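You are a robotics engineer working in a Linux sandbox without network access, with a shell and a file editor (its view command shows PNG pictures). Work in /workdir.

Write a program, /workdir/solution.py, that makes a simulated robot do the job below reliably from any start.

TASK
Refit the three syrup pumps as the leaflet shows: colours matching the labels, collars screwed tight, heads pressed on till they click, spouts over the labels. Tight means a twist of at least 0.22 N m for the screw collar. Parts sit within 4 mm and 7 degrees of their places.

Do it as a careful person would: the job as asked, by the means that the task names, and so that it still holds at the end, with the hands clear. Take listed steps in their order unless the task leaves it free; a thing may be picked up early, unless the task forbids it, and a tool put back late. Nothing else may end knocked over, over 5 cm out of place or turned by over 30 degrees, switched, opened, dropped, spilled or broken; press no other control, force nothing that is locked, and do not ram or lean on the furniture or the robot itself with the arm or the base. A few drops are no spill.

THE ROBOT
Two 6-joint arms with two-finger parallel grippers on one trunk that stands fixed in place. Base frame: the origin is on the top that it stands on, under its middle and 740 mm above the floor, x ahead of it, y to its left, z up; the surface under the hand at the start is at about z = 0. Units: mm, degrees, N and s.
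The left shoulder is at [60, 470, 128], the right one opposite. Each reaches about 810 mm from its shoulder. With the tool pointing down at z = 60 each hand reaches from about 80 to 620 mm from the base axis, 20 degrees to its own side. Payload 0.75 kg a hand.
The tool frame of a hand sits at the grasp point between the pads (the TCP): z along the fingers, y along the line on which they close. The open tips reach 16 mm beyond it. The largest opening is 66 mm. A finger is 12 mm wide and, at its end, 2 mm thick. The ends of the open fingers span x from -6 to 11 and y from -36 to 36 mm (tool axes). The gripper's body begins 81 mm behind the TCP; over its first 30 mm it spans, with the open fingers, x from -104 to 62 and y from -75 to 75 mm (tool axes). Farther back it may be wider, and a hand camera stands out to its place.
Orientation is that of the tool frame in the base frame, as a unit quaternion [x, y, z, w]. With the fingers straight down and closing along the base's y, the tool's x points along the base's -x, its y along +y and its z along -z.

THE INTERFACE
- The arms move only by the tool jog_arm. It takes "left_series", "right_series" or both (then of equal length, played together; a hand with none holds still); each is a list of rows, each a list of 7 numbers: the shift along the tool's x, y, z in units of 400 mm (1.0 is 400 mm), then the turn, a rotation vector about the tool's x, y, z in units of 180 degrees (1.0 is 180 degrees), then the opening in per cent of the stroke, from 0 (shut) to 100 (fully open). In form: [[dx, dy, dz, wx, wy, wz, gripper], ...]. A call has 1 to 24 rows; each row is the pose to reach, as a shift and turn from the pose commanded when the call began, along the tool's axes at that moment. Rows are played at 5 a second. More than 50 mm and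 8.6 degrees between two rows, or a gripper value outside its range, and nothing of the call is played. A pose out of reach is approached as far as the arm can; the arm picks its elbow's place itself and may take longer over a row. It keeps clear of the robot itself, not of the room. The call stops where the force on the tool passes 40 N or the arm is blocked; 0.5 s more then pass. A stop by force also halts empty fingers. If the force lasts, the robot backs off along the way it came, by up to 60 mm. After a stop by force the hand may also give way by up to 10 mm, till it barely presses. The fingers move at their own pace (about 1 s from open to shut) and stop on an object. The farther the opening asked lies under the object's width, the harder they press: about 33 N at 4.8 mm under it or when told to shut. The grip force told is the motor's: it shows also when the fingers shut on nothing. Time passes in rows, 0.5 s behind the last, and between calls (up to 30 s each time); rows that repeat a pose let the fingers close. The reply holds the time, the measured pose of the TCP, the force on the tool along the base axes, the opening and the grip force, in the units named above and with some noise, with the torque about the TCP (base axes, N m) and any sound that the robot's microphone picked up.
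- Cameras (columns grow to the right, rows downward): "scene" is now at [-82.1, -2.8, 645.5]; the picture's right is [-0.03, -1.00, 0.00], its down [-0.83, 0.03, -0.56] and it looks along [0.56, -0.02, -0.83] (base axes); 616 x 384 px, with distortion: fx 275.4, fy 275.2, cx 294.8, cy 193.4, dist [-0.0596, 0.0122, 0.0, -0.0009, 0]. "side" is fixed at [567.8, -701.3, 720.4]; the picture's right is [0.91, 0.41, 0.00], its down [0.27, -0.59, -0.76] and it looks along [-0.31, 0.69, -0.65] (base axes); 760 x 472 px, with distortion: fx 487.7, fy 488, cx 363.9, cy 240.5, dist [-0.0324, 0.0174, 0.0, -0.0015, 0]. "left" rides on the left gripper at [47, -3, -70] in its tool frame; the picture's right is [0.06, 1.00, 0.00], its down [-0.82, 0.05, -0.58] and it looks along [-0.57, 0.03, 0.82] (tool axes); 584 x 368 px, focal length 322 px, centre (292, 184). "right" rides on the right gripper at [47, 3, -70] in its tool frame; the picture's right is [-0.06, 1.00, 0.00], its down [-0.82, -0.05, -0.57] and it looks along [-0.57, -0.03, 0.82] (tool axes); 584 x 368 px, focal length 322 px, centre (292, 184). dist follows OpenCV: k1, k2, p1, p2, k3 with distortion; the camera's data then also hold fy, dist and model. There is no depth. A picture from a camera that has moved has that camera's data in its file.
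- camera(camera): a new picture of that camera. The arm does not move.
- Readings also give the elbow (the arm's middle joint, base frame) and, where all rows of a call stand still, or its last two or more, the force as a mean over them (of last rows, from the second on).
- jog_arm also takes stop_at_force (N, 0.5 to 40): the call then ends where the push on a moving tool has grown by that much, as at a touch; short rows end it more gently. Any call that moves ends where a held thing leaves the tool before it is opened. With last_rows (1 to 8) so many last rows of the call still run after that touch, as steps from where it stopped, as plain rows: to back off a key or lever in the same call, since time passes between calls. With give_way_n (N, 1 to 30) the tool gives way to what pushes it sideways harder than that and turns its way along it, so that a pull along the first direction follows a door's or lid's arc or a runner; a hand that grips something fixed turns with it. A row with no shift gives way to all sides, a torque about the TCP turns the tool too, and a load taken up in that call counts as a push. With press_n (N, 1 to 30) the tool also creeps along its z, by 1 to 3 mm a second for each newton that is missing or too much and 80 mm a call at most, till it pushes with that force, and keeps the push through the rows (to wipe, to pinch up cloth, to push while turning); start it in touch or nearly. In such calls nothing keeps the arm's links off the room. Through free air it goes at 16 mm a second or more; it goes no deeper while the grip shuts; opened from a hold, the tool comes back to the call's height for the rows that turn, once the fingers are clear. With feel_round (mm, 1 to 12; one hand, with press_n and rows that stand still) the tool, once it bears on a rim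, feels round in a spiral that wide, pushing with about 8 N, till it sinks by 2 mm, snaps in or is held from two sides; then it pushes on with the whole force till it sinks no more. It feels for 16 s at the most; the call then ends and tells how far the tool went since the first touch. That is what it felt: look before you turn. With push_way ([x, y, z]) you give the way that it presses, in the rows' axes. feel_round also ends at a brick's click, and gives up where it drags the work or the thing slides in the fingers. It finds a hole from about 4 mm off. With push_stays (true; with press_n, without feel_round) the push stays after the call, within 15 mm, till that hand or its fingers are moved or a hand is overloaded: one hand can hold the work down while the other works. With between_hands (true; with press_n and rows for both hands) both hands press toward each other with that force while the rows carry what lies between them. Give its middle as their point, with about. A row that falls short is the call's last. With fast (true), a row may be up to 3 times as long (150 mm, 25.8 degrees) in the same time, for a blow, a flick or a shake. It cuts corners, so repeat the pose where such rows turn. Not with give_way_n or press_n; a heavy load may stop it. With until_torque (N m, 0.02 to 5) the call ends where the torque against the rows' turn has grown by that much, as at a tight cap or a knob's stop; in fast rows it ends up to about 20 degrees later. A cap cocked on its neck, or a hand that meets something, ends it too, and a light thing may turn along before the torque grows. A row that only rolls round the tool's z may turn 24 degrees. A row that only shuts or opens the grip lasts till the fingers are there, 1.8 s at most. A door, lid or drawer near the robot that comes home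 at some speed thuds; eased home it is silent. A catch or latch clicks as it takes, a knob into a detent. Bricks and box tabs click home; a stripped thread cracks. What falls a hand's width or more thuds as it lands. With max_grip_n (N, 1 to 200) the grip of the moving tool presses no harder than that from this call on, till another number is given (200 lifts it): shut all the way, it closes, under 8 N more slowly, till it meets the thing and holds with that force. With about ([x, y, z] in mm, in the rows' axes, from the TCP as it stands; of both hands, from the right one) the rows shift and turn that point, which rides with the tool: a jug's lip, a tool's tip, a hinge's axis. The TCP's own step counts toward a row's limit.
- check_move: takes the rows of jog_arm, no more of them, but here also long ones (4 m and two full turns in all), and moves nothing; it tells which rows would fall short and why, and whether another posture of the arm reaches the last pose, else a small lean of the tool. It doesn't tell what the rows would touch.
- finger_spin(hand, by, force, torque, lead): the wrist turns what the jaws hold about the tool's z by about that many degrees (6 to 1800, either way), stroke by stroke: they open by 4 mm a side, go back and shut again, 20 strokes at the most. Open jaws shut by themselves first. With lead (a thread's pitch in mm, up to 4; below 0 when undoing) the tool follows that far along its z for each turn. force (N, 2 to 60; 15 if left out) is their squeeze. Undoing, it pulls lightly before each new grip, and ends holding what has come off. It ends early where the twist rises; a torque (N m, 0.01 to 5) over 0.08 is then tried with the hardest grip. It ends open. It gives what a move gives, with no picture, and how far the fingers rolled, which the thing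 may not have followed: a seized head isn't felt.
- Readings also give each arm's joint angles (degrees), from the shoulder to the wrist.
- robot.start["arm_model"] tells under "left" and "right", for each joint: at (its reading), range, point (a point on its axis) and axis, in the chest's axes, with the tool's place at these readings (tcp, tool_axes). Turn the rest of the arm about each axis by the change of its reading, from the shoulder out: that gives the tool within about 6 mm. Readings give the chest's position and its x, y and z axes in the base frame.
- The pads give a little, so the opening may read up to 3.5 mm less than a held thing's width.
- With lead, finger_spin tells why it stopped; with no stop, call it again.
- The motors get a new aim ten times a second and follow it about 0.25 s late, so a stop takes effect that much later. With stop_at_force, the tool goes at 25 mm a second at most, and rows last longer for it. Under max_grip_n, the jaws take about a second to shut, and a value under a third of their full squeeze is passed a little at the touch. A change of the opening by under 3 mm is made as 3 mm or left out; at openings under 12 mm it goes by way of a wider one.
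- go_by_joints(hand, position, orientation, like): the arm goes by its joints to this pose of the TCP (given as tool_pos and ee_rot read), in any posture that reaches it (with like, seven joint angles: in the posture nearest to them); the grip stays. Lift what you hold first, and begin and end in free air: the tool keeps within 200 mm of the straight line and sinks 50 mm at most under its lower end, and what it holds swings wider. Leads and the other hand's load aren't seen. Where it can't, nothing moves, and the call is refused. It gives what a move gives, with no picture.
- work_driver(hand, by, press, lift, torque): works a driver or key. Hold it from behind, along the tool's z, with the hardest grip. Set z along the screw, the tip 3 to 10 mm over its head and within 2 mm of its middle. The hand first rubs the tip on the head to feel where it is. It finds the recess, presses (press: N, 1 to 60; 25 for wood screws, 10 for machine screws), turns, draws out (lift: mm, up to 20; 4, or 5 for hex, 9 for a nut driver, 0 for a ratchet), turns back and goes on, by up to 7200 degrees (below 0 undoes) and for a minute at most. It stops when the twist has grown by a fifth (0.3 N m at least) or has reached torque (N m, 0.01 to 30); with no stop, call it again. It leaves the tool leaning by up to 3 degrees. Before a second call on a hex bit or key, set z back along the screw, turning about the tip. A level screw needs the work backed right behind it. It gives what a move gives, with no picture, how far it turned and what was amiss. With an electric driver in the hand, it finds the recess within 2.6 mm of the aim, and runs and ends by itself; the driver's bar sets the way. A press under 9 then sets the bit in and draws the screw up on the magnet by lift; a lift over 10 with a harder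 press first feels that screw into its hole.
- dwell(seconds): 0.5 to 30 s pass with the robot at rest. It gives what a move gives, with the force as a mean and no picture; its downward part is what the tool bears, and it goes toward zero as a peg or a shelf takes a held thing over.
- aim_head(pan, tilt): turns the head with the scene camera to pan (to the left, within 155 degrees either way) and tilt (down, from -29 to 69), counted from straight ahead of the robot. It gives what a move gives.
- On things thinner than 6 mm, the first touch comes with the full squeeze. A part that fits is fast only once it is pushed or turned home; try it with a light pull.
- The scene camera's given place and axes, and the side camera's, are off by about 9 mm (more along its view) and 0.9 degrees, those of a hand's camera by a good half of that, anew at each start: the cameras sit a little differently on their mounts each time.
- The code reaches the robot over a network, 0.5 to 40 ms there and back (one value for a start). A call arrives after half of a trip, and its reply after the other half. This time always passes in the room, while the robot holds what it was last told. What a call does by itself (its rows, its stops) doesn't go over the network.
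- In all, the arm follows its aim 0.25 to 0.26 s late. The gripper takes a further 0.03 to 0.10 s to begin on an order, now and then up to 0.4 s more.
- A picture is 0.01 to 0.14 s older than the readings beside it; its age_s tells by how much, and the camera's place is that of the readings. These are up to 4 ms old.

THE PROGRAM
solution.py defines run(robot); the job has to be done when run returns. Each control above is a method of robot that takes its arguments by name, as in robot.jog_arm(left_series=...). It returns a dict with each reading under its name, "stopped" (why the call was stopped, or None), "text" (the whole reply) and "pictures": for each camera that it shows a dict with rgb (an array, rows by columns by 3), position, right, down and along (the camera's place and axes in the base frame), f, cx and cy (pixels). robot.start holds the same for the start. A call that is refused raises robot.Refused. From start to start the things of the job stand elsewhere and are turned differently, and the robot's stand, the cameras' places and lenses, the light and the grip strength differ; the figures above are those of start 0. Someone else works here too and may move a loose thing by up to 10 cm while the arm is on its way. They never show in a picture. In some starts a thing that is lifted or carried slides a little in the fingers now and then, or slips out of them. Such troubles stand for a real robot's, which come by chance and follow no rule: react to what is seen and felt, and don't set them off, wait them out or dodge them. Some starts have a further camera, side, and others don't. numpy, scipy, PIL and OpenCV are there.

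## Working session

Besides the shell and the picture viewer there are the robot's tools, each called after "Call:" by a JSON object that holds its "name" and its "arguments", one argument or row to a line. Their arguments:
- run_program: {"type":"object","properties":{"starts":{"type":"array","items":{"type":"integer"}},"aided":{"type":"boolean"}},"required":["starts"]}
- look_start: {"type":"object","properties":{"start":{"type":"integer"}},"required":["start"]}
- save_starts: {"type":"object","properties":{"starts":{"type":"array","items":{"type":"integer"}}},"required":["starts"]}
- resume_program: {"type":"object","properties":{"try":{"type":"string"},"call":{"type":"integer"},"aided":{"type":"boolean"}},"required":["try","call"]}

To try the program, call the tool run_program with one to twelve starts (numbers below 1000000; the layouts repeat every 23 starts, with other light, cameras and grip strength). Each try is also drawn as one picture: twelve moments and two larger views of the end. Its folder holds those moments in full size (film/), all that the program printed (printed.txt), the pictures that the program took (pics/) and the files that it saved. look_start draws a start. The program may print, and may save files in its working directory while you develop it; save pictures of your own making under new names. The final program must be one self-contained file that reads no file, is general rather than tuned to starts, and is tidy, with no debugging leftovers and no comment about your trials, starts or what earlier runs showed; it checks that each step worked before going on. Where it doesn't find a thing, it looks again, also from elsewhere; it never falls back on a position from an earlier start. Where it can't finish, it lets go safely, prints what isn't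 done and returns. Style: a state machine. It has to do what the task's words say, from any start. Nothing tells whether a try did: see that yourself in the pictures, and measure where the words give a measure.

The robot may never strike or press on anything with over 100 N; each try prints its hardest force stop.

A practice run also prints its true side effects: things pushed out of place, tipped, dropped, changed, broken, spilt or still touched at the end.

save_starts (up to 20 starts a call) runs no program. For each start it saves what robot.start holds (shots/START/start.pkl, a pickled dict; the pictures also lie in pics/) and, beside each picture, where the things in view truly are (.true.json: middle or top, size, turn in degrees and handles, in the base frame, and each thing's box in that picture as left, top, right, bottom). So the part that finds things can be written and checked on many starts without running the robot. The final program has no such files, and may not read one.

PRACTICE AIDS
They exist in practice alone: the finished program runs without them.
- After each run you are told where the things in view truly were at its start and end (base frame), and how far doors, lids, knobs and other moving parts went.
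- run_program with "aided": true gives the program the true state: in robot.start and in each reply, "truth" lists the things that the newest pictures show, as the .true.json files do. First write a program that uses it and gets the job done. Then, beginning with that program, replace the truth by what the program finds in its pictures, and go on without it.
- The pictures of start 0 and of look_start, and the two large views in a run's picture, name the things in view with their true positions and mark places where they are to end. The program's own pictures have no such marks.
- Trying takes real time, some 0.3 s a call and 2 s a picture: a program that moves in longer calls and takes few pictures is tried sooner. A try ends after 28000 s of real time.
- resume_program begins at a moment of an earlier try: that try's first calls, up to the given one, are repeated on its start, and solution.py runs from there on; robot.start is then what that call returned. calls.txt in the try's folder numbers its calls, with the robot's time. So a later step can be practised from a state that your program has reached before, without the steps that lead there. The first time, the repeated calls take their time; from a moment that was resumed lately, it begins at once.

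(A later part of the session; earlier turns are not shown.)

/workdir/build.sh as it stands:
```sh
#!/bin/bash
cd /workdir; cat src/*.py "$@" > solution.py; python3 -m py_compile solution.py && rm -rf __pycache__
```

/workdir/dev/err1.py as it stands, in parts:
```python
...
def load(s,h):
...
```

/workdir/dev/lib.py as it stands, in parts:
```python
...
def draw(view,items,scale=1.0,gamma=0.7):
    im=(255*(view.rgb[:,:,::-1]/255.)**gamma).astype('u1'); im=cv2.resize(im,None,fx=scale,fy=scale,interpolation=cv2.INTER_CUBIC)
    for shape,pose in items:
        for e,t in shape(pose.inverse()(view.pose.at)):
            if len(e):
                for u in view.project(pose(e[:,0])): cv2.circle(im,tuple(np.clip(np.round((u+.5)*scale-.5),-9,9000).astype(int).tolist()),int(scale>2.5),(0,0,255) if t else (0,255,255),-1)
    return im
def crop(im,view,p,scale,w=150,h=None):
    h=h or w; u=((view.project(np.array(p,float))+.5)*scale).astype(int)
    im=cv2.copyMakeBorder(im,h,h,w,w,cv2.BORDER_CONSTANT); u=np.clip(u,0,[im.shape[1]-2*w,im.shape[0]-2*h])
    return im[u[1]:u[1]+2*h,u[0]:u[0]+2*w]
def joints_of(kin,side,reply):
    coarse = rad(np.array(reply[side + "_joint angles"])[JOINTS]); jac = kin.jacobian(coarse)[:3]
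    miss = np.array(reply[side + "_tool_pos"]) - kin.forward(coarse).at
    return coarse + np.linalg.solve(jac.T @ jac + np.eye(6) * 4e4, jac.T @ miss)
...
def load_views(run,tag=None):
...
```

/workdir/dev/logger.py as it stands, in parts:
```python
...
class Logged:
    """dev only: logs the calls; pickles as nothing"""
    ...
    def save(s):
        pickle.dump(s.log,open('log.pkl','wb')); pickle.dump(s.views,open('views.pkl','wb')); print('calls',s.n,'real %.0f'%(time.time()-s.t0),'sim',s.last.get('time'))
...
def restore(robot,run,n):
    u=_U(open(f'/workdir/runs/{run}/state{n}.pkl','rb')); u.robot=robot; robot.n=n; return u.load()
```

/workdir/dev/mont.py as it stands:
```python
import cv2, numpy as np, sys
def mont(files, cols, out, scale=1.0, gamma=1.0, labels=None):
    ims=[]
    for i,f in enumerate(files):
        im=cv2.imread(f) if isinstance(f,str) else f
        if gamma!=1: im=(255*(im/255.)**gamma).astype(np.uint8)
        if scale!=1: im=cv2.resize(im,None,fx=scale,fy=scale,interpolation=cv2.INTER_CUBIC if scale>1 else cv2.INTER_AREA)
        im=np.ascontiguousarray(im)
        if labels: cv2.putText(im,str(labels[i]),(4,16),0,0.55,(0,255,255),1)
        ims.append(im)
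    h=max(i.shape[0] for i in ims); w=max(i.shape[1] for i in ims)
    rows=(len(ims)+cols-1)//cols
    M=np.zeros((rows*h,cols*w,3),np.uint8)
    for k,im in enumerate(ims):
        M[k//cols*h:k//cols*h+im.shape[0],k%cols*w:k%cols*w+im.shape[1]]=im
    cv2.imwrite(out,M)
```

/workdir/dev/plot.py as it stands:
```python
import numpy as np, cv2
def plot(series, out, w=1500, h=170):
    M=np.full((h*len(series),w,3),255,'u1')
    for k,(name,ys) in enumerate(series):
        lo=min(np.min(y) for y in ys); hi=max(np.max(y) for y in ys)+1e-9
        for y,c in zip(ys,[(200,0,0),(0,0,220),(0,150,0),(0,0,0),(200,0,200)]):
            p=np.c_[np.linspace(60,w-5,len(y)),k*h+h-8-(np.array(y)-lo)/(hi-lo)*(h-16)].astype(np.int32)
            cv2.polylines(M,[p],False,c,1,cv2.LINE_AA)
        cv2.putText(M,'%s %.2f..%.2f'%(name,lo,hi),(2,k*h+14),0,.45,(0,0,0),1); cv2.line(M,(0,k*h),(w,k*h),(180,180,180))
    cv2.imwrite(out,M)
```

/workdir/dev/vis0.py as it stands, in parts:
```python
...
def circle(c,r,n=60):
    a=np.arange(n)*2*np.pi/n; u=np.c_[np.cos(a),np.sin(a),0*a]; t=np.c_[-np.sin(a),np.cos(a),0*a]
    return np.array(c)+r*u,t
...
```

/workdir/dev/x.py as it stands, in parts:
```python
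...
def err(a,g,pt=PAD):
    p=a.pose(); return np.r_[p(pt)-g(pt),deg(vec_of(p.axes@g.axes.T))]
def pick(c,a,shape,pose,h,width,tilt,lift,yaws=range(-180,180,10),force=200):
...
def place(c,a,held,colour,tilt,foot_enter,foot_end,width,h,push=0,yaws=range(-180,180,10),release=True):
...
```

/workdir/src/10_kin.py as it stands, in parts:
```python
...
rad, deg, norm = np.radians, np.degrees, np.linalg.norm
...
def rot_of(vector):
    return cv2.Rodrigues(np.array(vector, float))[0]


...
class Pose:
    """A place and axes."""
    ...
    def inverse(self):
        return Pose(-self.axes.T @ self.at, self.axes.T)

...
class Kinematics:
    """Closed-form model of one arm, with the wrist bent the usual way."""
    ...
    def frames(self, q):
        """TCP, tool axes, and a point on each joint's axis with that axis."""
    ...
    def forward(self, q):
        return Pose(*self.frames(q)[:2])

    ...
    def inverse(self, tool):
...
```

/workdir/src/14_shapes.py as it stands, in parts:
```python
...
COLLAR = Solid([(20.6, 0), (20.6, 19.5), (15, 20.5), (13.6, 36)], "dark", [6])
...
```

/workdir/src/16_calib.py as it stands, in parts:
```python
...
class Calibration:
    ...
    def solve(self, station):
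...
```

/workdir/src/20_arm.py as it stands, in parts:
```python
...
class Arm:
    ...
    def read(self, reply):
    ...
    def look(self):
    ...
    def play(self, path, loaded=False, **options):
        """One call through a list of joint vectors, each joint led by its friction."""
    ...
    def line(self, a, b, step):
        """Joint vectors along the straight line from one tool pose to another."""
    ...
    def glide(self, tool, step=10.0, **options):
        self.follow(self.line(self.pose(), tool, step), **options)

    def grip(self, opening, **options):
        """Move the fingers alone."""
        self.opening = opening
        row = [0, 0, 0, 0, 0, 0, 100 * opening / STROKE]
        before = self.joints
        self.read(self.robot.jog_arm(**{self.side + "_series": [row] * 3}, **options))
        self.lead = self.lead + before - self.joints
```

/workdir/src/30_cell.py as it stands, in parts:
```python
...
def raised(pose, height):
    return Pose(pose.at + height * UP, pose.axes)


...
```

Call:
{"name": "resume_program", "arguments": {
  "try": "010_start0",
  "call": 64
}}

```text
start 0: the program ran to its end; ended at 309 s after 181 calls; force stops 0; side effects: none; picture: runs/012_start0/film.png
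truly, at the start (base frame, mm): pump barrel middle [393.0, 357.0, 66.0], turned -59.0 degrees; pump spring middle [133.0, 227.0, 33.0], turned -97.0 degrees; orange plunger middle [66.0, 175.0, 31.0], turned -97.0 degrees; pump barrel middle [424.0, 305.0, 66.0], turned -59.0 degrees; pump spring middle [126.0, 167.0, 33.0], turned -97.0 degrees; green plunger middle [59.0, 115.0, 31.0], turned -97.0 degrees; pump barrel middle [454.0, 253.0, 66.0], turned -59.0 degrees; pump spring middle [119.0, 108.0, 33.0], turned -97.0 degrees; pink plunger middle [73.0, 234.0, 31.0], turned -97.0 degrees; screw collar middle [218.0, -183.0, 18.0], turned 90.0 degrees; orange pump head middle [386.0, -273.0, 12.0], turned -115.0 degrees; screw collar middle [187.0, -302.0, 18.0], turned 107.0 degrees; green pump head middle [351.0, -123.0, 12.0], turned -85.0 degrees; screw collar middle [199.0, -422.0, 18.0], turned 125.0 degrees; pink pump head middle [287.0, -328.0, 12.0], turned -61.0 degrees; drying stand middle [424.0, 305.0, 50.0], turned -59.0 degrees
truly, at the end (base frame, mm): pump barrel middle [236.0, 90.0, 84.0], turned -97.0 degrees; pump spring middle [237.0, 89.0, 108.0], turned -113.0 degrees; orange plunger middle [236.0, 89.0, 154.0], turned -67.0 degrees; pump barrel middle [235.0, -1.0, 84.0], turned -107.0 degrees; pump spring middle [235.0, -1.0, 108.0], turned -112.0 degrees; green plunger middle [235.0, 0.0, 154.0], turned -67.0 degrees; pump barrel middle [235.0, -90.0, 84.0], turned -98.0 degrees; pump spring middle [236.0, -91.0, 108.0], turned -95.0 degrees; pink plunger middle [236.0, -90.0, 154.0], turned 44.0 degrees; screw collar middle [218.0, -183.0, 18.0], turned 90.0 degrees; orange pump head middle [386.0, -273.0, 12.0], turned -115.0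 degrees; screw collar middle [187.0, -302.0, 18.0], turned 107.0 degrees; green pump head middle [351.0, -123.0, 12.0], turned -85.0 degrees; screw collar middle [199.0, -422.0, 18.0], turned 125.0 degrees; pink pump head middle [287.0, -328.0, 12.0], turned -61.0 degrees; drying stand middle [423.0, 304.0, 50.0], turned -60.0 degrees
0.14]
spring pink
  yaw -80 cost 0.1
  found 0.80 0.79 [117.63 108.02  13.19]
  near 0.70 [117.52 108.37  13.69]
  at grasp [-1.56  0.32 -0.52  0.27  0.18 -0.32] [-0.7  1.8 -0.1]
  gripped [-0.66 -0.93  0.11 -0.02 -0.1  -0.49] [-0.2  1.4  0.8] 14.1 33.1
  lifted [ 0.28  0.1   1.5  -0.22 -0.12 -0.1 ] [-0.1  1.4 -1.5] 14.1
  place yaw -80 cost 0.0
  hover [-0.64  2.02 -6.89  0.53  0.25 -0.06]
  mouth [ 1.44 -0.16  1.38  0.17 -0.23 -0.07]
  in [ 0.75 -0.41  0.49  0.11 -0.25  0.11] [ 0.3 -2.6  0.4] None
  open [ 0.07 -0.29  0.19  0.13 -0.13  0.1 ] [ 0.5 -1.8  0.5]
  up [-1.18 -0.93 -0.78 -0.21  0.05 -0.23]
kept springs at call 176
plunger orange
  yaw -90 cost 0.1
  found 0.82 0.83 [ 64.49 174.27   7.92]
  near 0.81 [ 64.48 174.42   7.72]
  at grasp [ 0.06 -0.43 -0.04  0.25  0.13  0.15] [ 0.4 -0.8  1. ]
  gripped [ 0.25 -0.15 -0.24  0.28  0.15  0.21] [-1.1 -0.5  4.6] 8.8 32.3
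  lifted [ 1.18  0.24  0.76 -0.28 -0.15  0.02] [ 0.1 -0.1 -1. ] 8.8
  place yaw -60 cost 0.0
  hover [-0.11  0.8  -2.81  0.49  0.11  0.24]
  mouth [ 0.11  0.19 -0.    0.1  -0.06 -0.17]
  in [ 1.39 -1.67  6.71 -0.62 -0.16 -0.19] [-0.6  1.  13.2] None
  open [ 0.83 -0.54 -0.85 -0.01  0.12 -0.19] [ 0.3  0.1 -0.1]
  up [ 1.27 -0.21 -7.32  0.64  0.31  0.33]
plunger green
  yaw -100 cost 0.0
  found 0.77 0.76 [ 58.22 114.46   6.83]
  near 0.75 [ 58.17 114.69   7.3 ]
  at grasp [ 0.09  0.63 -0.58  0.41  0.06 -0.22] [-0.1 -0.2  1.6]
  gripped [ 0.17  0.99 -1.01  0.42  0.05 -0.21] [ 0.5 -0.5  5.5] 8.8 33.7
  lifted [ 1.32  0.64  1.2  -0.11 -0.28  0.52] [ 0.  -0.1 -1.8] 8.8
  place yaw -70 cost 0.0
  hover [-0.03  0.23 -4.22  0.58  0.03  0.28]
  mouth [-0.25 -0.71 -2.58  0.43  0.14 -0.12]
  in [-0.47  0.12  6.45 -0.97 -0.05  0.02] [ 0.4 -2.4  4.2] None
  open [-0.13  0.36  5.39 -0.96 -0.06  0.06] [-0.2 -1.2  1. ]
  up [ 0.04  1.99  4.76 -0.7  -0.15  0.06]
plunger pink
  yaw 140 cost 4.7
  found 0.79 0.73 [ 71.58 233.39   6.35]
  near 0.73 [ 71.46 233.55   6.26]
  at grasp [-0.14  1.14 -2.2   0.32  0.22 -0.2 ] [ 0.  -0.6  0.5]
  gripped [-0.92  1.35 -2.9   0.26  0.21 -0.26] [0.2 0.3 0.6] 8.8 33.2
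  lifted [-0.51 -0.62 -1.11  0.3   0.21 -0.18] [ 0.1  0.1 -0.8] 8.8
  place yaw -80 cost 0.0
  hover [-2.43  1.81 -8.95  0.83  0.2  -0.24]
  mouth [-0.66  0.89 -3.39  0.53  0.09 -0.1 ]
  in [ 0.49 -0.28  5.36 -0.26  0.05  0.04] [ 0.7 -3.   2.9] None
  open [-0.24  0.01  4.65 -0.24  0.17 -0.12] [ 1.2 -2.7  0.5]
  up [ 1.55  0.48 -0.96 -0.18  0.    0.43]
kept plungers at call 232
calls 245 real 113 sim 308.9
```

```bash
cd /workdir/dev; head -50 ../runs/012_start0/printed.txt; python3 - <<'E'
from lib import *
V=load_views('012_start0')
S=[v for v in V if v.tag in('hover','after')]
S=[S[i] for i in(0,1,4,5,6,7,10,11,12,13,16,17)]
ims=[draw(v,[],1.5,.6)[:380,250:630] for v in S]
ims+=[crop(draw(v,[],1.5,.6),v,[234,0 if 'green' in v.tag else -90,150],1.5,190,190) for v in V if v.tag.startswith('side')][:3]
mont(ims,5,'m1.png')
E
```

```text
barrel orange
  yaw -20 cost 1.6
  found 0.85 0.73 [389.65 357.38  13.08]
  near 0.69 [389.64 357.33  13.42]
  at grasp [-0.6  -0.61 -2.13  0.03  0.43  0.05] [ 0.6 -1.   1.4]
  gripped [-0.7  -0.24 -2.43  0.13  0.43  0.01] [0.  0.1 5.1] 21.0 33.5
  lifted [-0.61  0.04 -1.72  0.14  0.17  0.01] [ 1.   0.6 -1.8] 21.0
  place yaw -60 cost 0.0
  hover [-1.75  0.2  -1.54  0.08  0.17 -0.06]
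  mouth [-0.23 -1.2   2.3  -0.06 -0.1  -0.07]
  in [ 0.52 -0.25  1.96  0.14 -0.02 -0.28] [-1.3  0.4 11.2] None
  push 4 [ 1.08 -1.83  1.86 -0.73 -0.32 -0.13] [-2.   2.1 17.1] 21.0
  push 8 [ 2.28 -3.76  0.99 -1.35 -0.7  -0.07] [-2.4  4.3 18.7] 21.0
  push 12 [ 2.7  -4.91 -1.03 -1.73 -0.86  0.02] [-1.2  2.9 19.9] 20.8
  eased [ 1.05 -2.55 -1.01 -0.64 -0.27 -0.26] [-0.5  2.4  3.7]
  open [-0.74 -2.69 -2.01 -0.46  0.02 -0.5 ] [-1.2  1.5  1.3]
  up [-1.05  0.47 -3.24  0.74  0.37 -0.34]
barrel green
  yaw -30 cost 1.7
  found 0.78 0.67 [420.11 305.74  13.64]
  near 0.63 [420.22 305.91  13.82]
  at grasp [-0.58 -0.22 -1.3   0.09  0.31  0.23] [0.1 0.4 0.5]
  gripped [-0.34 -0.8  -2.04  0.21  0.14 -0.07] [-1.3  0.7  6.9] 21.2 32.8
  lifted [-0.47 -1.68 -2.1  -0.07  0.15 -0.43] [-2.1  1.2 -1.2] 21.2
  place yaw -80 cost 0.0
  hover [-3.04 -2.5  -1.69 -0.    0.21 -0.24]
  mouth [ 0.32  0.67 -2.53  0.54  0.16 -0.21]
  in [ 0.49 -0.12  2.56 -0.22 -0.1   0.02] [-0.8 -0.1  2.8] None
  open [ 0.61  0.   -0.36 -0.26 -0.12  0.04] [ 1.1 -1.1  1.1]
  up [ 0.85  0.09  0.2  -0.23 -0.18  0.14]
barrel pink
  yaw -40 cost 2.5
  found 0.73 0.68 [450.4  255.25  14.06]
  near 0.72 [450.64 255.07  13.49]
  at grasp [-1.13 -0.1  -3.16  0.28  0.4  -0.16] [-1.6  0.8  0.5]
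  gripped [-0.29 -1.54 -2.44 -0.08  0.09 -0.33] [-0.5  0.6  0.9] 21.0 32.8
  lifted [-1.29 -1.6  -2.61 -0.18  0.29 -0.35] [-0.7 -0.4 -0.6] 21.0
  place yaw -80 cost 0.0
  hover [-0.07 -0.42 -3.26  0.5   0.13  0.08]
  mouth [ 0.19  0.86 -3.78  0.53 -0.09 -0.35]
  in [ 0.37  0.15  4.69 -0.13 -0.05  0.16] [-0.7  1.8  1.5] None
  open [ 1.16 -1.79  2.49 -0.55 -0.24  0.13] [ 0.  -0.5  0.4]
  up [ 1.29  0.44 -4.61 -0.14 -0.23  0.21]
kept barrels at call 122
spring orange
  yaw -70 cost 0.1
  found 0.64 0.65 [129.72 229.2   13.39]
  near 0.60 [129.74 229.17  12.68]
  at grasp [ 0.1  -0.88  1.75  0.08 -0.01 -0.15] [-0.3  0.5  1.8]
  gripped [ 0.07 -1.09  1.48 -0.05 -0.04 -0.26] [ 0.2 -0.6  5.6] 13.9 33.1
```

View /workdir/dev/m1.png

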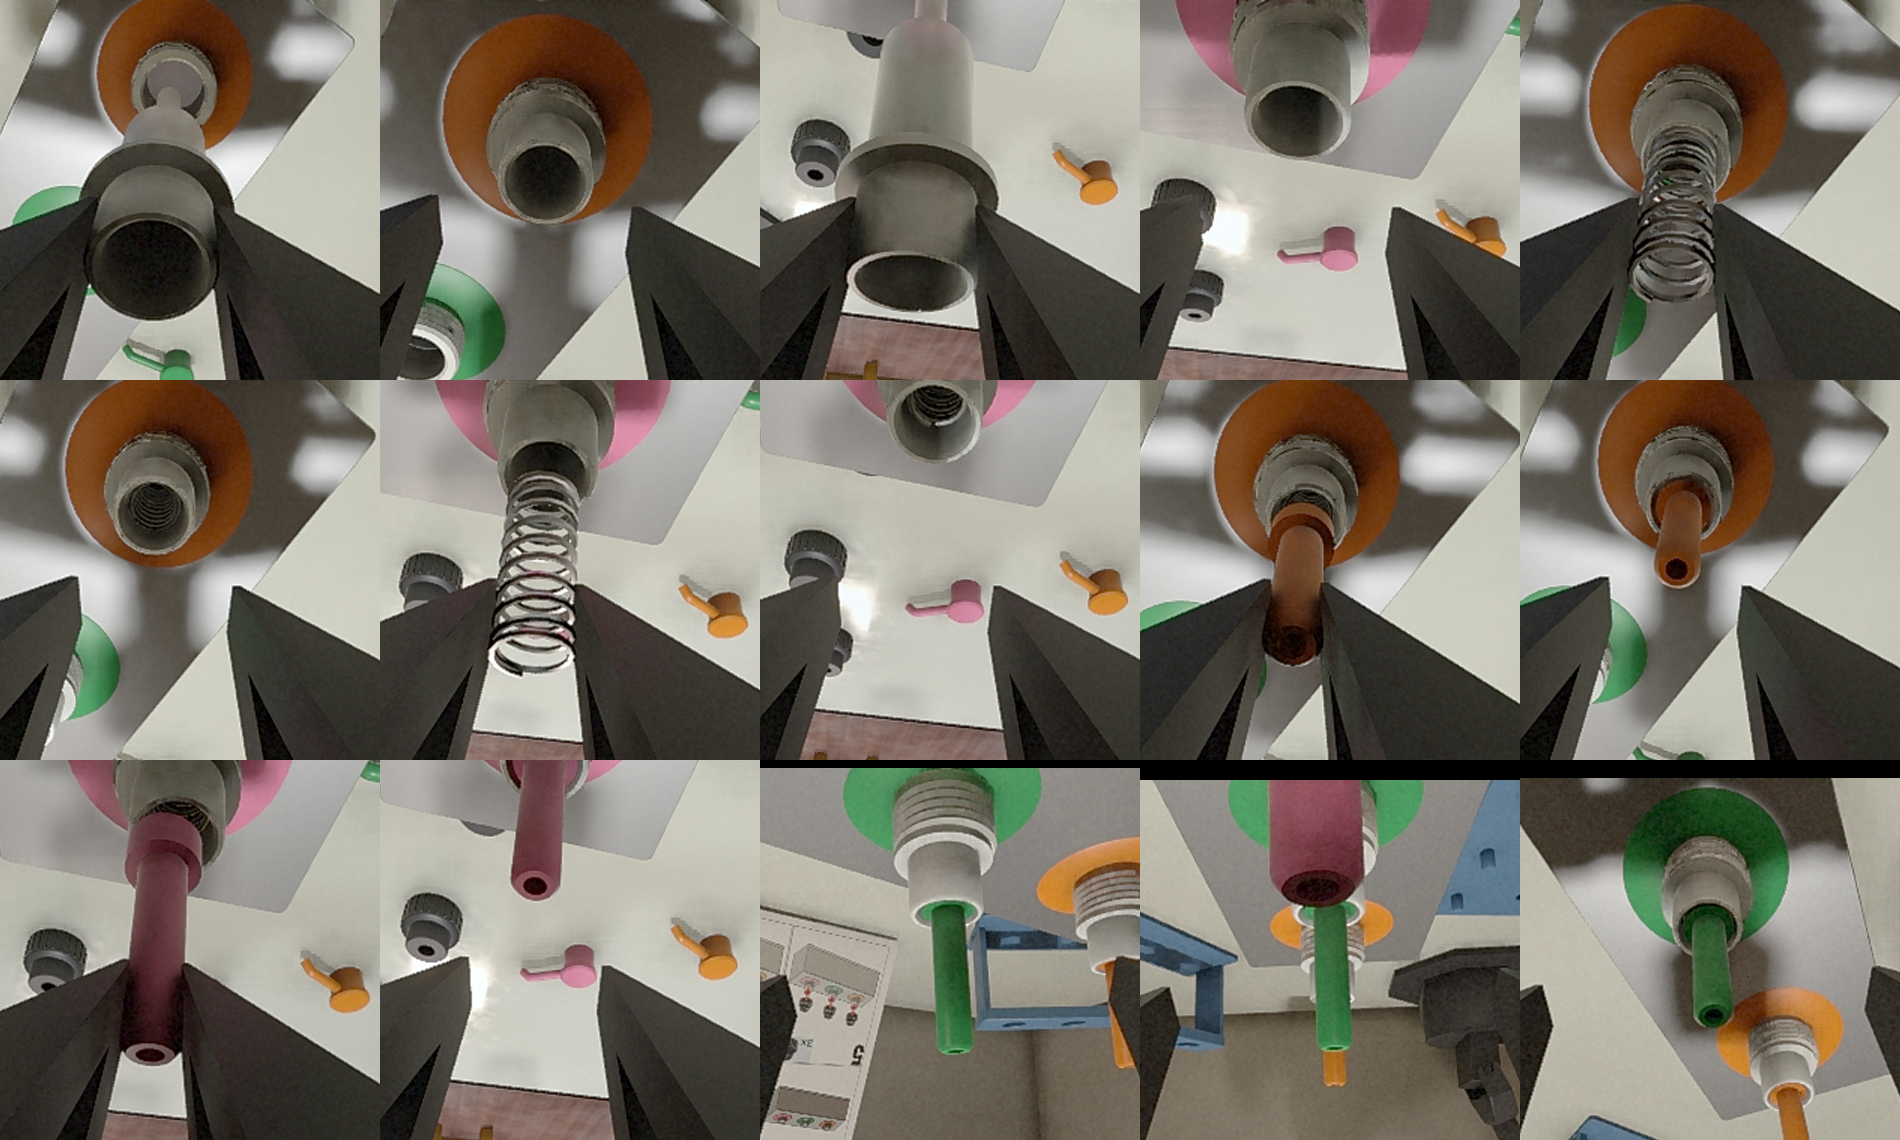

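```bash
cd /workdir; cat > dev/t6.py <<'E'
def brief(r): return ' | '.join(l for l in r['text'].split('\n') if not any(l.startswith(w) for w in('left_','right_','chest','head pan','time')))
def run(robot):
    robot=Logged(robot)
    try:
        c=restore(robot,'012_start0',232); L,R=c.arms
        col='pink'; held,g=pick(c,R,COLLAR,Pose([188,-302,0]),29,29,0,30)
        g=place(c,R,held,col,0,180,125,29,29,release=False); a=R
        for z in(121,118,115,112,109,106):
            a.play([a.solve(raised(g,z-125))]*3,loaded=True); print(' z',z,err(a,raised(g,-125),held.at),a.force,a.gap)
            if a.force[2]>9: break
        a.look('set')
        for k in range(6):
            r=robot.finger_spin(hand='right',by=180,force=15,torque=0.3,lead=3); a.read(r); print(brief(r)); print(err(a,raised(g,-125),held.at),a.force,r['right_torque'],a.gap,r['time'],r['stopped'],deg(a.joints))
            a.look('spun')
            if k==0: print(r.keys())
            if 'twist' in r['text'] and k>0 and r['stopped']: break
        a.lead=np.zeros(6); a.grip(50); a.glide(raised(g,50)); a.look('after')
    except Exception: traceback.print_exc()
    finally: robot.save()
E
./build.sh dev/logger.py dev/x.py dev/t6.py
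```

```text
(no output)
```

Call:
{"name": "resume_program", "arguments": {
  "try": "012_start0",
  "call": 232
}}

```text
start 0: the program ran to its end; ended at 418 s after 36 calls; force stops 0; side effects: none; picture: runs/013_start0/film.png
truly, at the start (base frame, mm): pump barrel middle [393.0, 357.0, 66.0], turned -59.0 degrees; pump spring middle [133.0, 227.0, 33.0], turned -97.0 degrees; orange plunger middle [66.0, 175.0, 31.0], turned -97.0 degrees; pump barrel middle [424.0, 305.0, 66.0], turned -59.0 degrees; pump spring middle [126.0, 167.0, 33.0], turned -97.0 degrees; green plunger middle [59.0, 115.0, 31.0], turned -97.0 degrees; pump barrel middle [454.0, 253.0, 66.0], turned -59.0 degrees; pump spring middle [119.0, 108.0, 33.0], turned -97.0 degrees; pink plunger middle [73.0, 234.0, 31.0], turned -97.0 degrees; screw collar middle [218.0, -183.0, 18.0], turned 90.0 degrees; orange pump head middle [386.0, -273.0, 12.0], turned -115.0 degrees; screw collar middle [187.0, -302.0, 18.0], turned 107.0 degrees; green pump head middle [351.0, -123.0, 12.0], turned -85.0 degrees; screw collar middle [199.0, -422.0, 18.0], turned 125.0 degrees; pink pump head middle [287.0, -328.0, 12.0], turned -61.0 degrees; drying stand middle [424.0, 305.0, 50.0], turned -59.0 degrees
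truly, at the end (base frame, mm): pump barrel middle [236.0, 90.0, 84.0], turned -97.0 degrees; pump spring middle [237.0, 89.0, 108.0], turned -113.0 degrees; orange plunger middle [236.0, 89.0, 154.0], turned -67.0 degrees; pump barrel middle [235.0, -1.0, 84.0], turned -107.0 degrees; pump spring middle [235.0, -1.0, 108.0], turned -112.0 degrees; green plunger middle [235.0, 0.0, 154.0], turned -67.0 degrees; pump barrel middle [235.0, -90.0, 84.0], turned -98.0 degrees; pump spring middle [236.0, -91.0, 108.0], turned -95.0 degrees; pink plunger middle [236.0, -90.0, 154.0], turned 42.0 degrees; screw collar middle [218.0, -183.0, 18.0], turned 90.0 degrees; orange pump head middle [386.0, -273.0, 12.0], turned -115.0 degrees; screw collar middle [235.0, -90.0, 125.0], turned -86.0 degrees; green pump head middle [351.0, -123.0, 12.0], turned -85.0 degrees; screw collar middle [199.0, -422.0, 18.0], turned 125.0 degrees; pink pump head middle [287.0, -328.0, 12.0], turned -61.0 degrees; syrup station middle [235.0, 0.0, 59.0], turned -90.0 degrees
  yaw 50 cost 0.0
  found 0.61 0.77 [ 188.78 -302.54   -1.02]
  near 0.74 [ 188.78 -302.46   -0.98]
  at grasp [ 0.34  0.61 -1.05 -0.13 -0.19  0.04] [ 0.4 -0.1 -0.3]
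  gripped [-0.03  0.17 -1.39 -0.29 -0.06  0.14] [1.9 0.  5. ] 29.2 32.9
  lifted [ 0.14  0.32  0.96 -0.03 -0.28  0.11] [ 0.1  0.5 -0.4] 29.2
  place yaw 70 cost 0.0
  hover [-2.5  -0.75 -5.6  -0.38  0.61  0.28]
  mouth [-0.47  2.01  2.36  0.18  0.18 -0.05]
  in [ 1.51 -0.69 -3.72 -0.18 -0.01 -0.37] [0.5 0.6 0.7] None
 z 121 [  1.18  -1.03 120.25  -0.21   0.02  -0.25] [0.9 0.7 1.1] 29.2
 z 118 [  1.41  -0.52 119.86  -0.02  -0.07  -0.25] [1.5 1.5 1.3] 29.2
 z 115 [  0.59  -0.12 115.06  -0.1    0.06  -0.19] [-0.2  0.   8. ] 29.2
 z 112 [  0.57  -0.09 115.     0.13  -0.17   0.  ] [0.4 0.7 4.4] 29.2
 z 109 [  0.58  -0.09 115.04   0.22  -0.21   0.1 ] [-2.2 -3.3 12.9] 29.2
fingers rolled: 180.0 | strokes: 3
[ -1.26  -3.63 112.23  -1.24   1.05   1.06] [-1.1 -0.1 -0.4] [0.02, -0.01, 0.02] 45.6 325.0 None [64.22 13.91 86.5   1.81 81.99 -5.4 ]
dict_keys(['stopped', 'text', 'time', 'left_tool_pos', 'left_ee_rot', 'left_wrist_force', 'left_mean force', 'left_torque', 'left_finger_gap', 'left_grip_force', 'left_joint angles', 'left_elbow', 'right_tool_pos', 'right_ee_rot', 'right_wrist_force', 'right_mean force', 'right_torque', 'right_finger_gap', 'right_grip_force', 'right_joint angles', 'right_elbow', 'chest position', 'chest axes', 'head pan, tilt', 'fingers rolled', 'strokes', 'pictures'])
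fingers rolled: 180.0 | strokes: 3
[ -1.94  -6.16 109.43  -1.75   1.06   1.76] [-0.3 -0.2  0.2] [0.05, 0.0, 0.03] 46.0 342.9 None [64.28 13.89 87.08  1.59 81.89 -6.  ]
fingers rolled: 38.0 | strokes: 1 | stopped: the grip shut on nothing
[ -0.59  -3.81 111.26  -1.21   0.35   6.91] [ 0.6  2.2 -0.2] [-0.11, -0.14, 0.01] 28.8 361.0 the grip shut on nothing [ 64.55  13.69  86.98   1.12  81.39 -10.8 ]
fingers rolled: 180.0 | strokes: 3
[ -0.23  -3.23 110.7   -1.29   0.4    7.6 ] [ 1.2 -1.   0.2] [-0.04, 0.01, 0.0] 44.9 378.6 None [ 64.55  13.91  86.77   1.12  81.47 -11.5 ]
fingers rolled: 180.0 | strokes: 3
[ -0.72  -5.13 107.29  -1.48   0.39   7.73] [-0.7 -0.2 -0.3] [0.05, -0.02, 0.01] 44.7 395.5 None [ 64.55  13.8   87.61   1.02  80.91 -11.6 ]
fingers rolled: 180.0 | strokes: 3
[ -0.77  -4.99 106.28  -1.52   0.4    8.88] [-0.6 -0.3 -0.5] [0.07, -0.01, 0.04] 44.7 414.0 None [ 64.59  13.89  87.68   1.    80.79 -12.7 ]
calls 268 real 91 sim 417.7
```

```bash
cd /workdir/dev; python3 - <<'E'
from lib import *
V=load_views('013_start0')
S=[v for v in V if v.tag in('hover','mouth','set','spun','after')]
mont([draw(v,[],1.3,.55)[:340,190:570] for v in S],5,'m1.png',labels=[v.tag for v in S])
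L=pickle.load(open('../runs/013_start0/log.pkl','rb'))
print([e for e in L if e[1]=='finger_spin'][2][3]['text'])
E
```

```text
time: 361.0
left_tool_pos: [277.9, 471.5, 352.9]
left_ee_rot: [-0.006, 1.0, -0.003, 0.024]
left_wrist_force: [-0.2, 0.7, -0.6]
left_mean force: [0.41, 0.06, 0.14]
left_torque: [-0.01, 0.02, -0.01]
left_finger_gap: 23.9
left_grip_force: 0.0
left_joint angles: [-0.8, -23.3, 0.0, 88.6, 0.5, 112.0, 0.1]
left_elbow: [-3.9, 469.2, 427.0]
right_tool_pos: [235.4, -92.2, 150.2]
right_ee_rot: [-0.609, 0.793, 0.001, -0.02]
right_wrist_force: [0.6, 2.2, -0.2]
right_mean force: [0.25, 1.5, 1.81]
right_torque: [-0.11, -0.14, 0.01]
right_finger_gap: 28.8
right_grip_force: 32.6
right_joint angles: [64.5, 13.7, 0.0, 87.0, 1.1, 81.4, -10.8]
right_elbow: [115.0, -354.2, 405.1]
chest position: [0.0, 0.0, 128.0]
chest axes: [[1.0, 0.0, 0.0], [0.0, 1.0, 0.0], [0.0, 0.0, 1.0]]
head pan, tilt: [-2.0, 56.2]
fingers rolled: 38.0
strokes: 1
stopped: the grip shut on nothing
```

View /workdir/dev/m1.png

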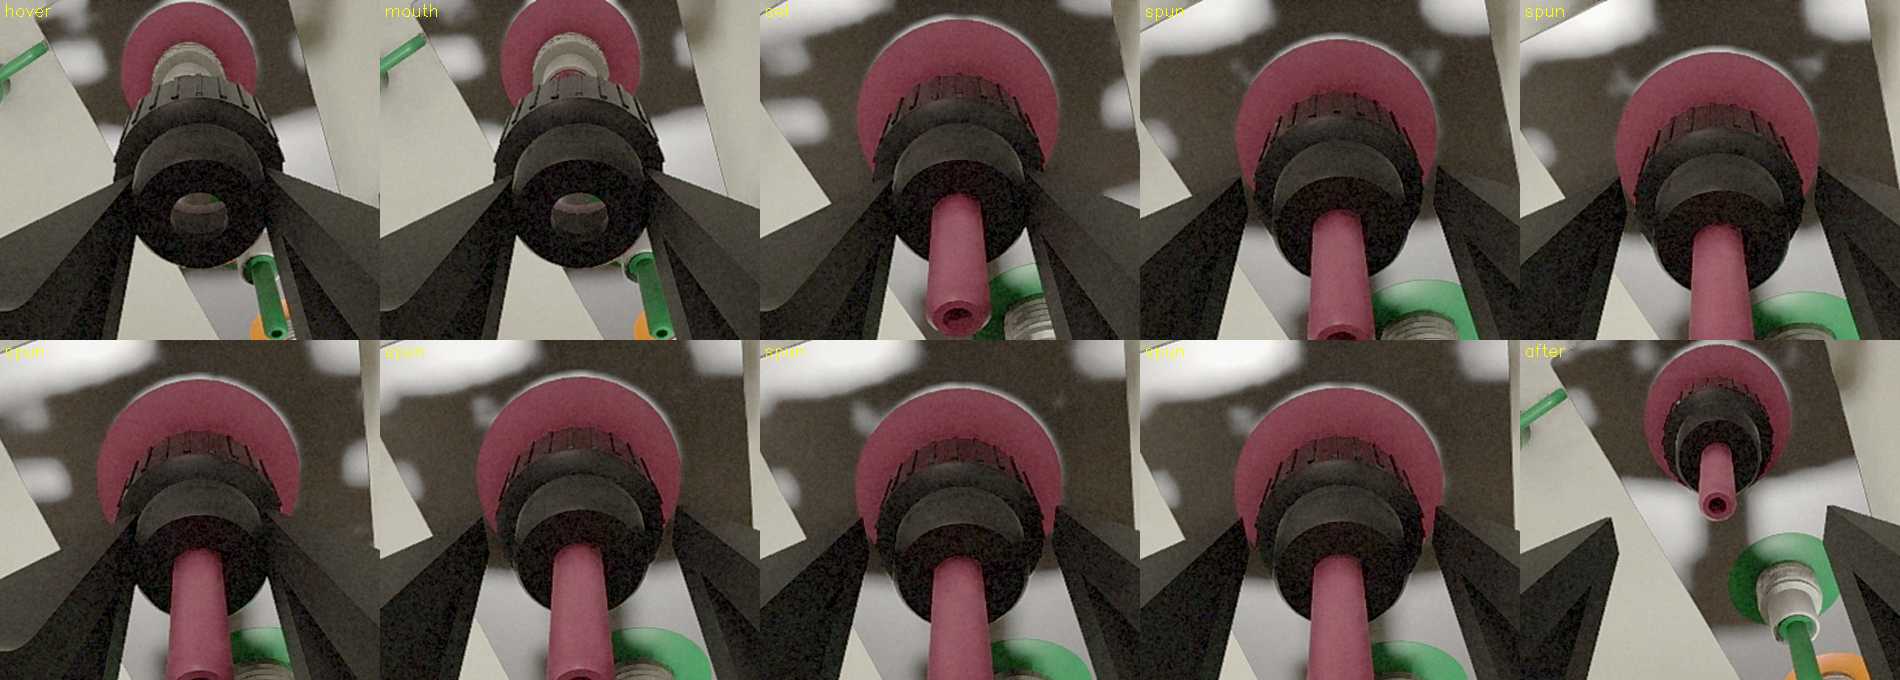

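```bash
cd /workdir/dev; cat > sag.py <<'E'
from lib import *
from plot import *
def chain(start,logs):
    D={'left':[],'right':[]}
    for h in D:
        kin=Kinematics(start,h); q=joints_of(kin,h,start); cmd=kin.forward(q); qc=q; d=np.zeros(6)
        for n,name,kw,r in logs:
            if name=='jog_arm' and h+'_series' in kw:
                o=cmd; prev=qc
                for row in kw[h+'_series']:
                    cmd=o*Pose(np.array(row[:3])*400,rot_of(np.array(row[3:6])*np.pi)); q2=kin.inverse(cmd); d=np.where(abs(q2-qc)>rad(.02),np.sign(q2-qc),d); qc=q2
                qm=joints_of(kin,h,r)
                D[h].append((n,qc,qm,d.copy(),qc-prev,np.array(r[h+'_wrist_force']),r['stopped']))
                if r['stopped']: cmd=kin.forward(qm); qc=qm
    return D
def torques(kin,q):
    tcp,tool,P,A=kin.frames(q); ms=[((P[0]+P[2])/2,0.8,2),((P[2]+P[3])/2,0.75,3),(P[3]+tool[:,2]*80,0.75,6)]
    return np.array([sum(m*np.cross(c-P[j],[0,0,-9.81e-3])@A[j] for c,m,k in ms if j<k) for j in range(6)])
if __name__=='__main__':
    start=pickle.load(open('../shots/0/start.pkl','rb')); L=lambda r:pickle.load(open(f'../runs/{r}/log.pkl','rb'))
    D=chain(start,L('010_start0')); D2=chain(start,L('010_start0')[:64]+L('012_start0')); D3=chain(start,L('010_start0')[:64]+L('011_start0'))
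    pickle.dump((D,D2,D3),open('sagD.pkl','wb'))
    im=np.full((700,1800,3),255,'u1')
    for i,h in enumerate(D):
        kin=Kinematics(start,h); E=D[h]+[e for e in D2[h]+D3[h] if e[0]>64]; E=[e for e in E if norm(e[5])<4]
        T=np.array([torques(kin,e[2]) for e in E]); R=deg(np.array([e[2]-e[1] for e in E])); S=np.array([e[3] for e in E]); M=deg(abs(np.array([e[4] for e in E])))
        for j in range(6):
            k=M[:,j]>2; A=np.c_[np.ones(k.sum()),T[k,j],S[k,j],S[k,j]*abs(T[k,j])]; x=np.linalg.lstsq(A,R[k,j],rcond=None)[0]
            print(h,j+1,k.sum(),x,'rms %.2f'%np.std(A@x-R[k,j]),'T range',T[:,j].min().round(2),T[:,j].max().round(2))
            xs=T[:,j] if np.ptp(T[:,j])>.05 else np.arange(len(T))*1.
            cv2.line(im,(j*300,i*350+200),(j*300+290,i*350+200),(200,200,200)); cv2.line(im,(j*300,i*350+140),(j*300+290,i*350+140),(230,230,230))
            for x_,r,s,m in zip(xs,R[:,j],S[:,j],M[:,j]): cv2.circle(im,(int(j*300+10+270*(x_-xs.min())/np.ptp(xs)),int(i*350+200-60*r)),3 if m>2 else 1,(0,0,255) if s>0 else (255,0,0),-1)
    cv2.imwrite('m1.png',im)
E
python3 sag.py
```

```text
left 1 74 [ 0.02  0.   -0.2   0.  ] rms 0.31 T range 0.0 0.0
left 2 94 [-0.32  0.15 -0.08 -0.1 ] rms 0.23 T range 1.86 7.41
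left 3 118 [ 0.76 -0.23 -0.05 -0.12] rms 0.36 T range 2.36 3.58
left 4 44 [-0.35  1.43 -0.22  1.62] rms 0.58 T range -0.35 0.3
left 5 121 [ 0.12  0.67 -0.12 -0.74] rms 0.29 T range -0.23 0.33
left 6 86 [ 0.14  0.   -0.2  -0.  ] rms 0.41 T range -0.0 0.0
right 1 57 [ 0.12  0.   -0.22  0.  ] rms 0.26 T range 0.0 0.0
right 2 61 [-0.65  0.29 -0.35 -0.04] rms 0.33 T range 1.42 7.72
right 3 61 [-0.56  0.21 -0.3   0.  ] rms 0.58 T range 2.17 3.62
right 4 58 [-0.56  1.16 -0.2   0.54] rms 0.42 T range -0.39 0.31
right 5 62 [ 0.16  0.07 -0.07 -0.54] rms 0.41 T range -0.33 0.31
right 6 64 [ 0.18  0.   -0.34 -0.  ] rms 0.35 T range -0.0 0.0
```

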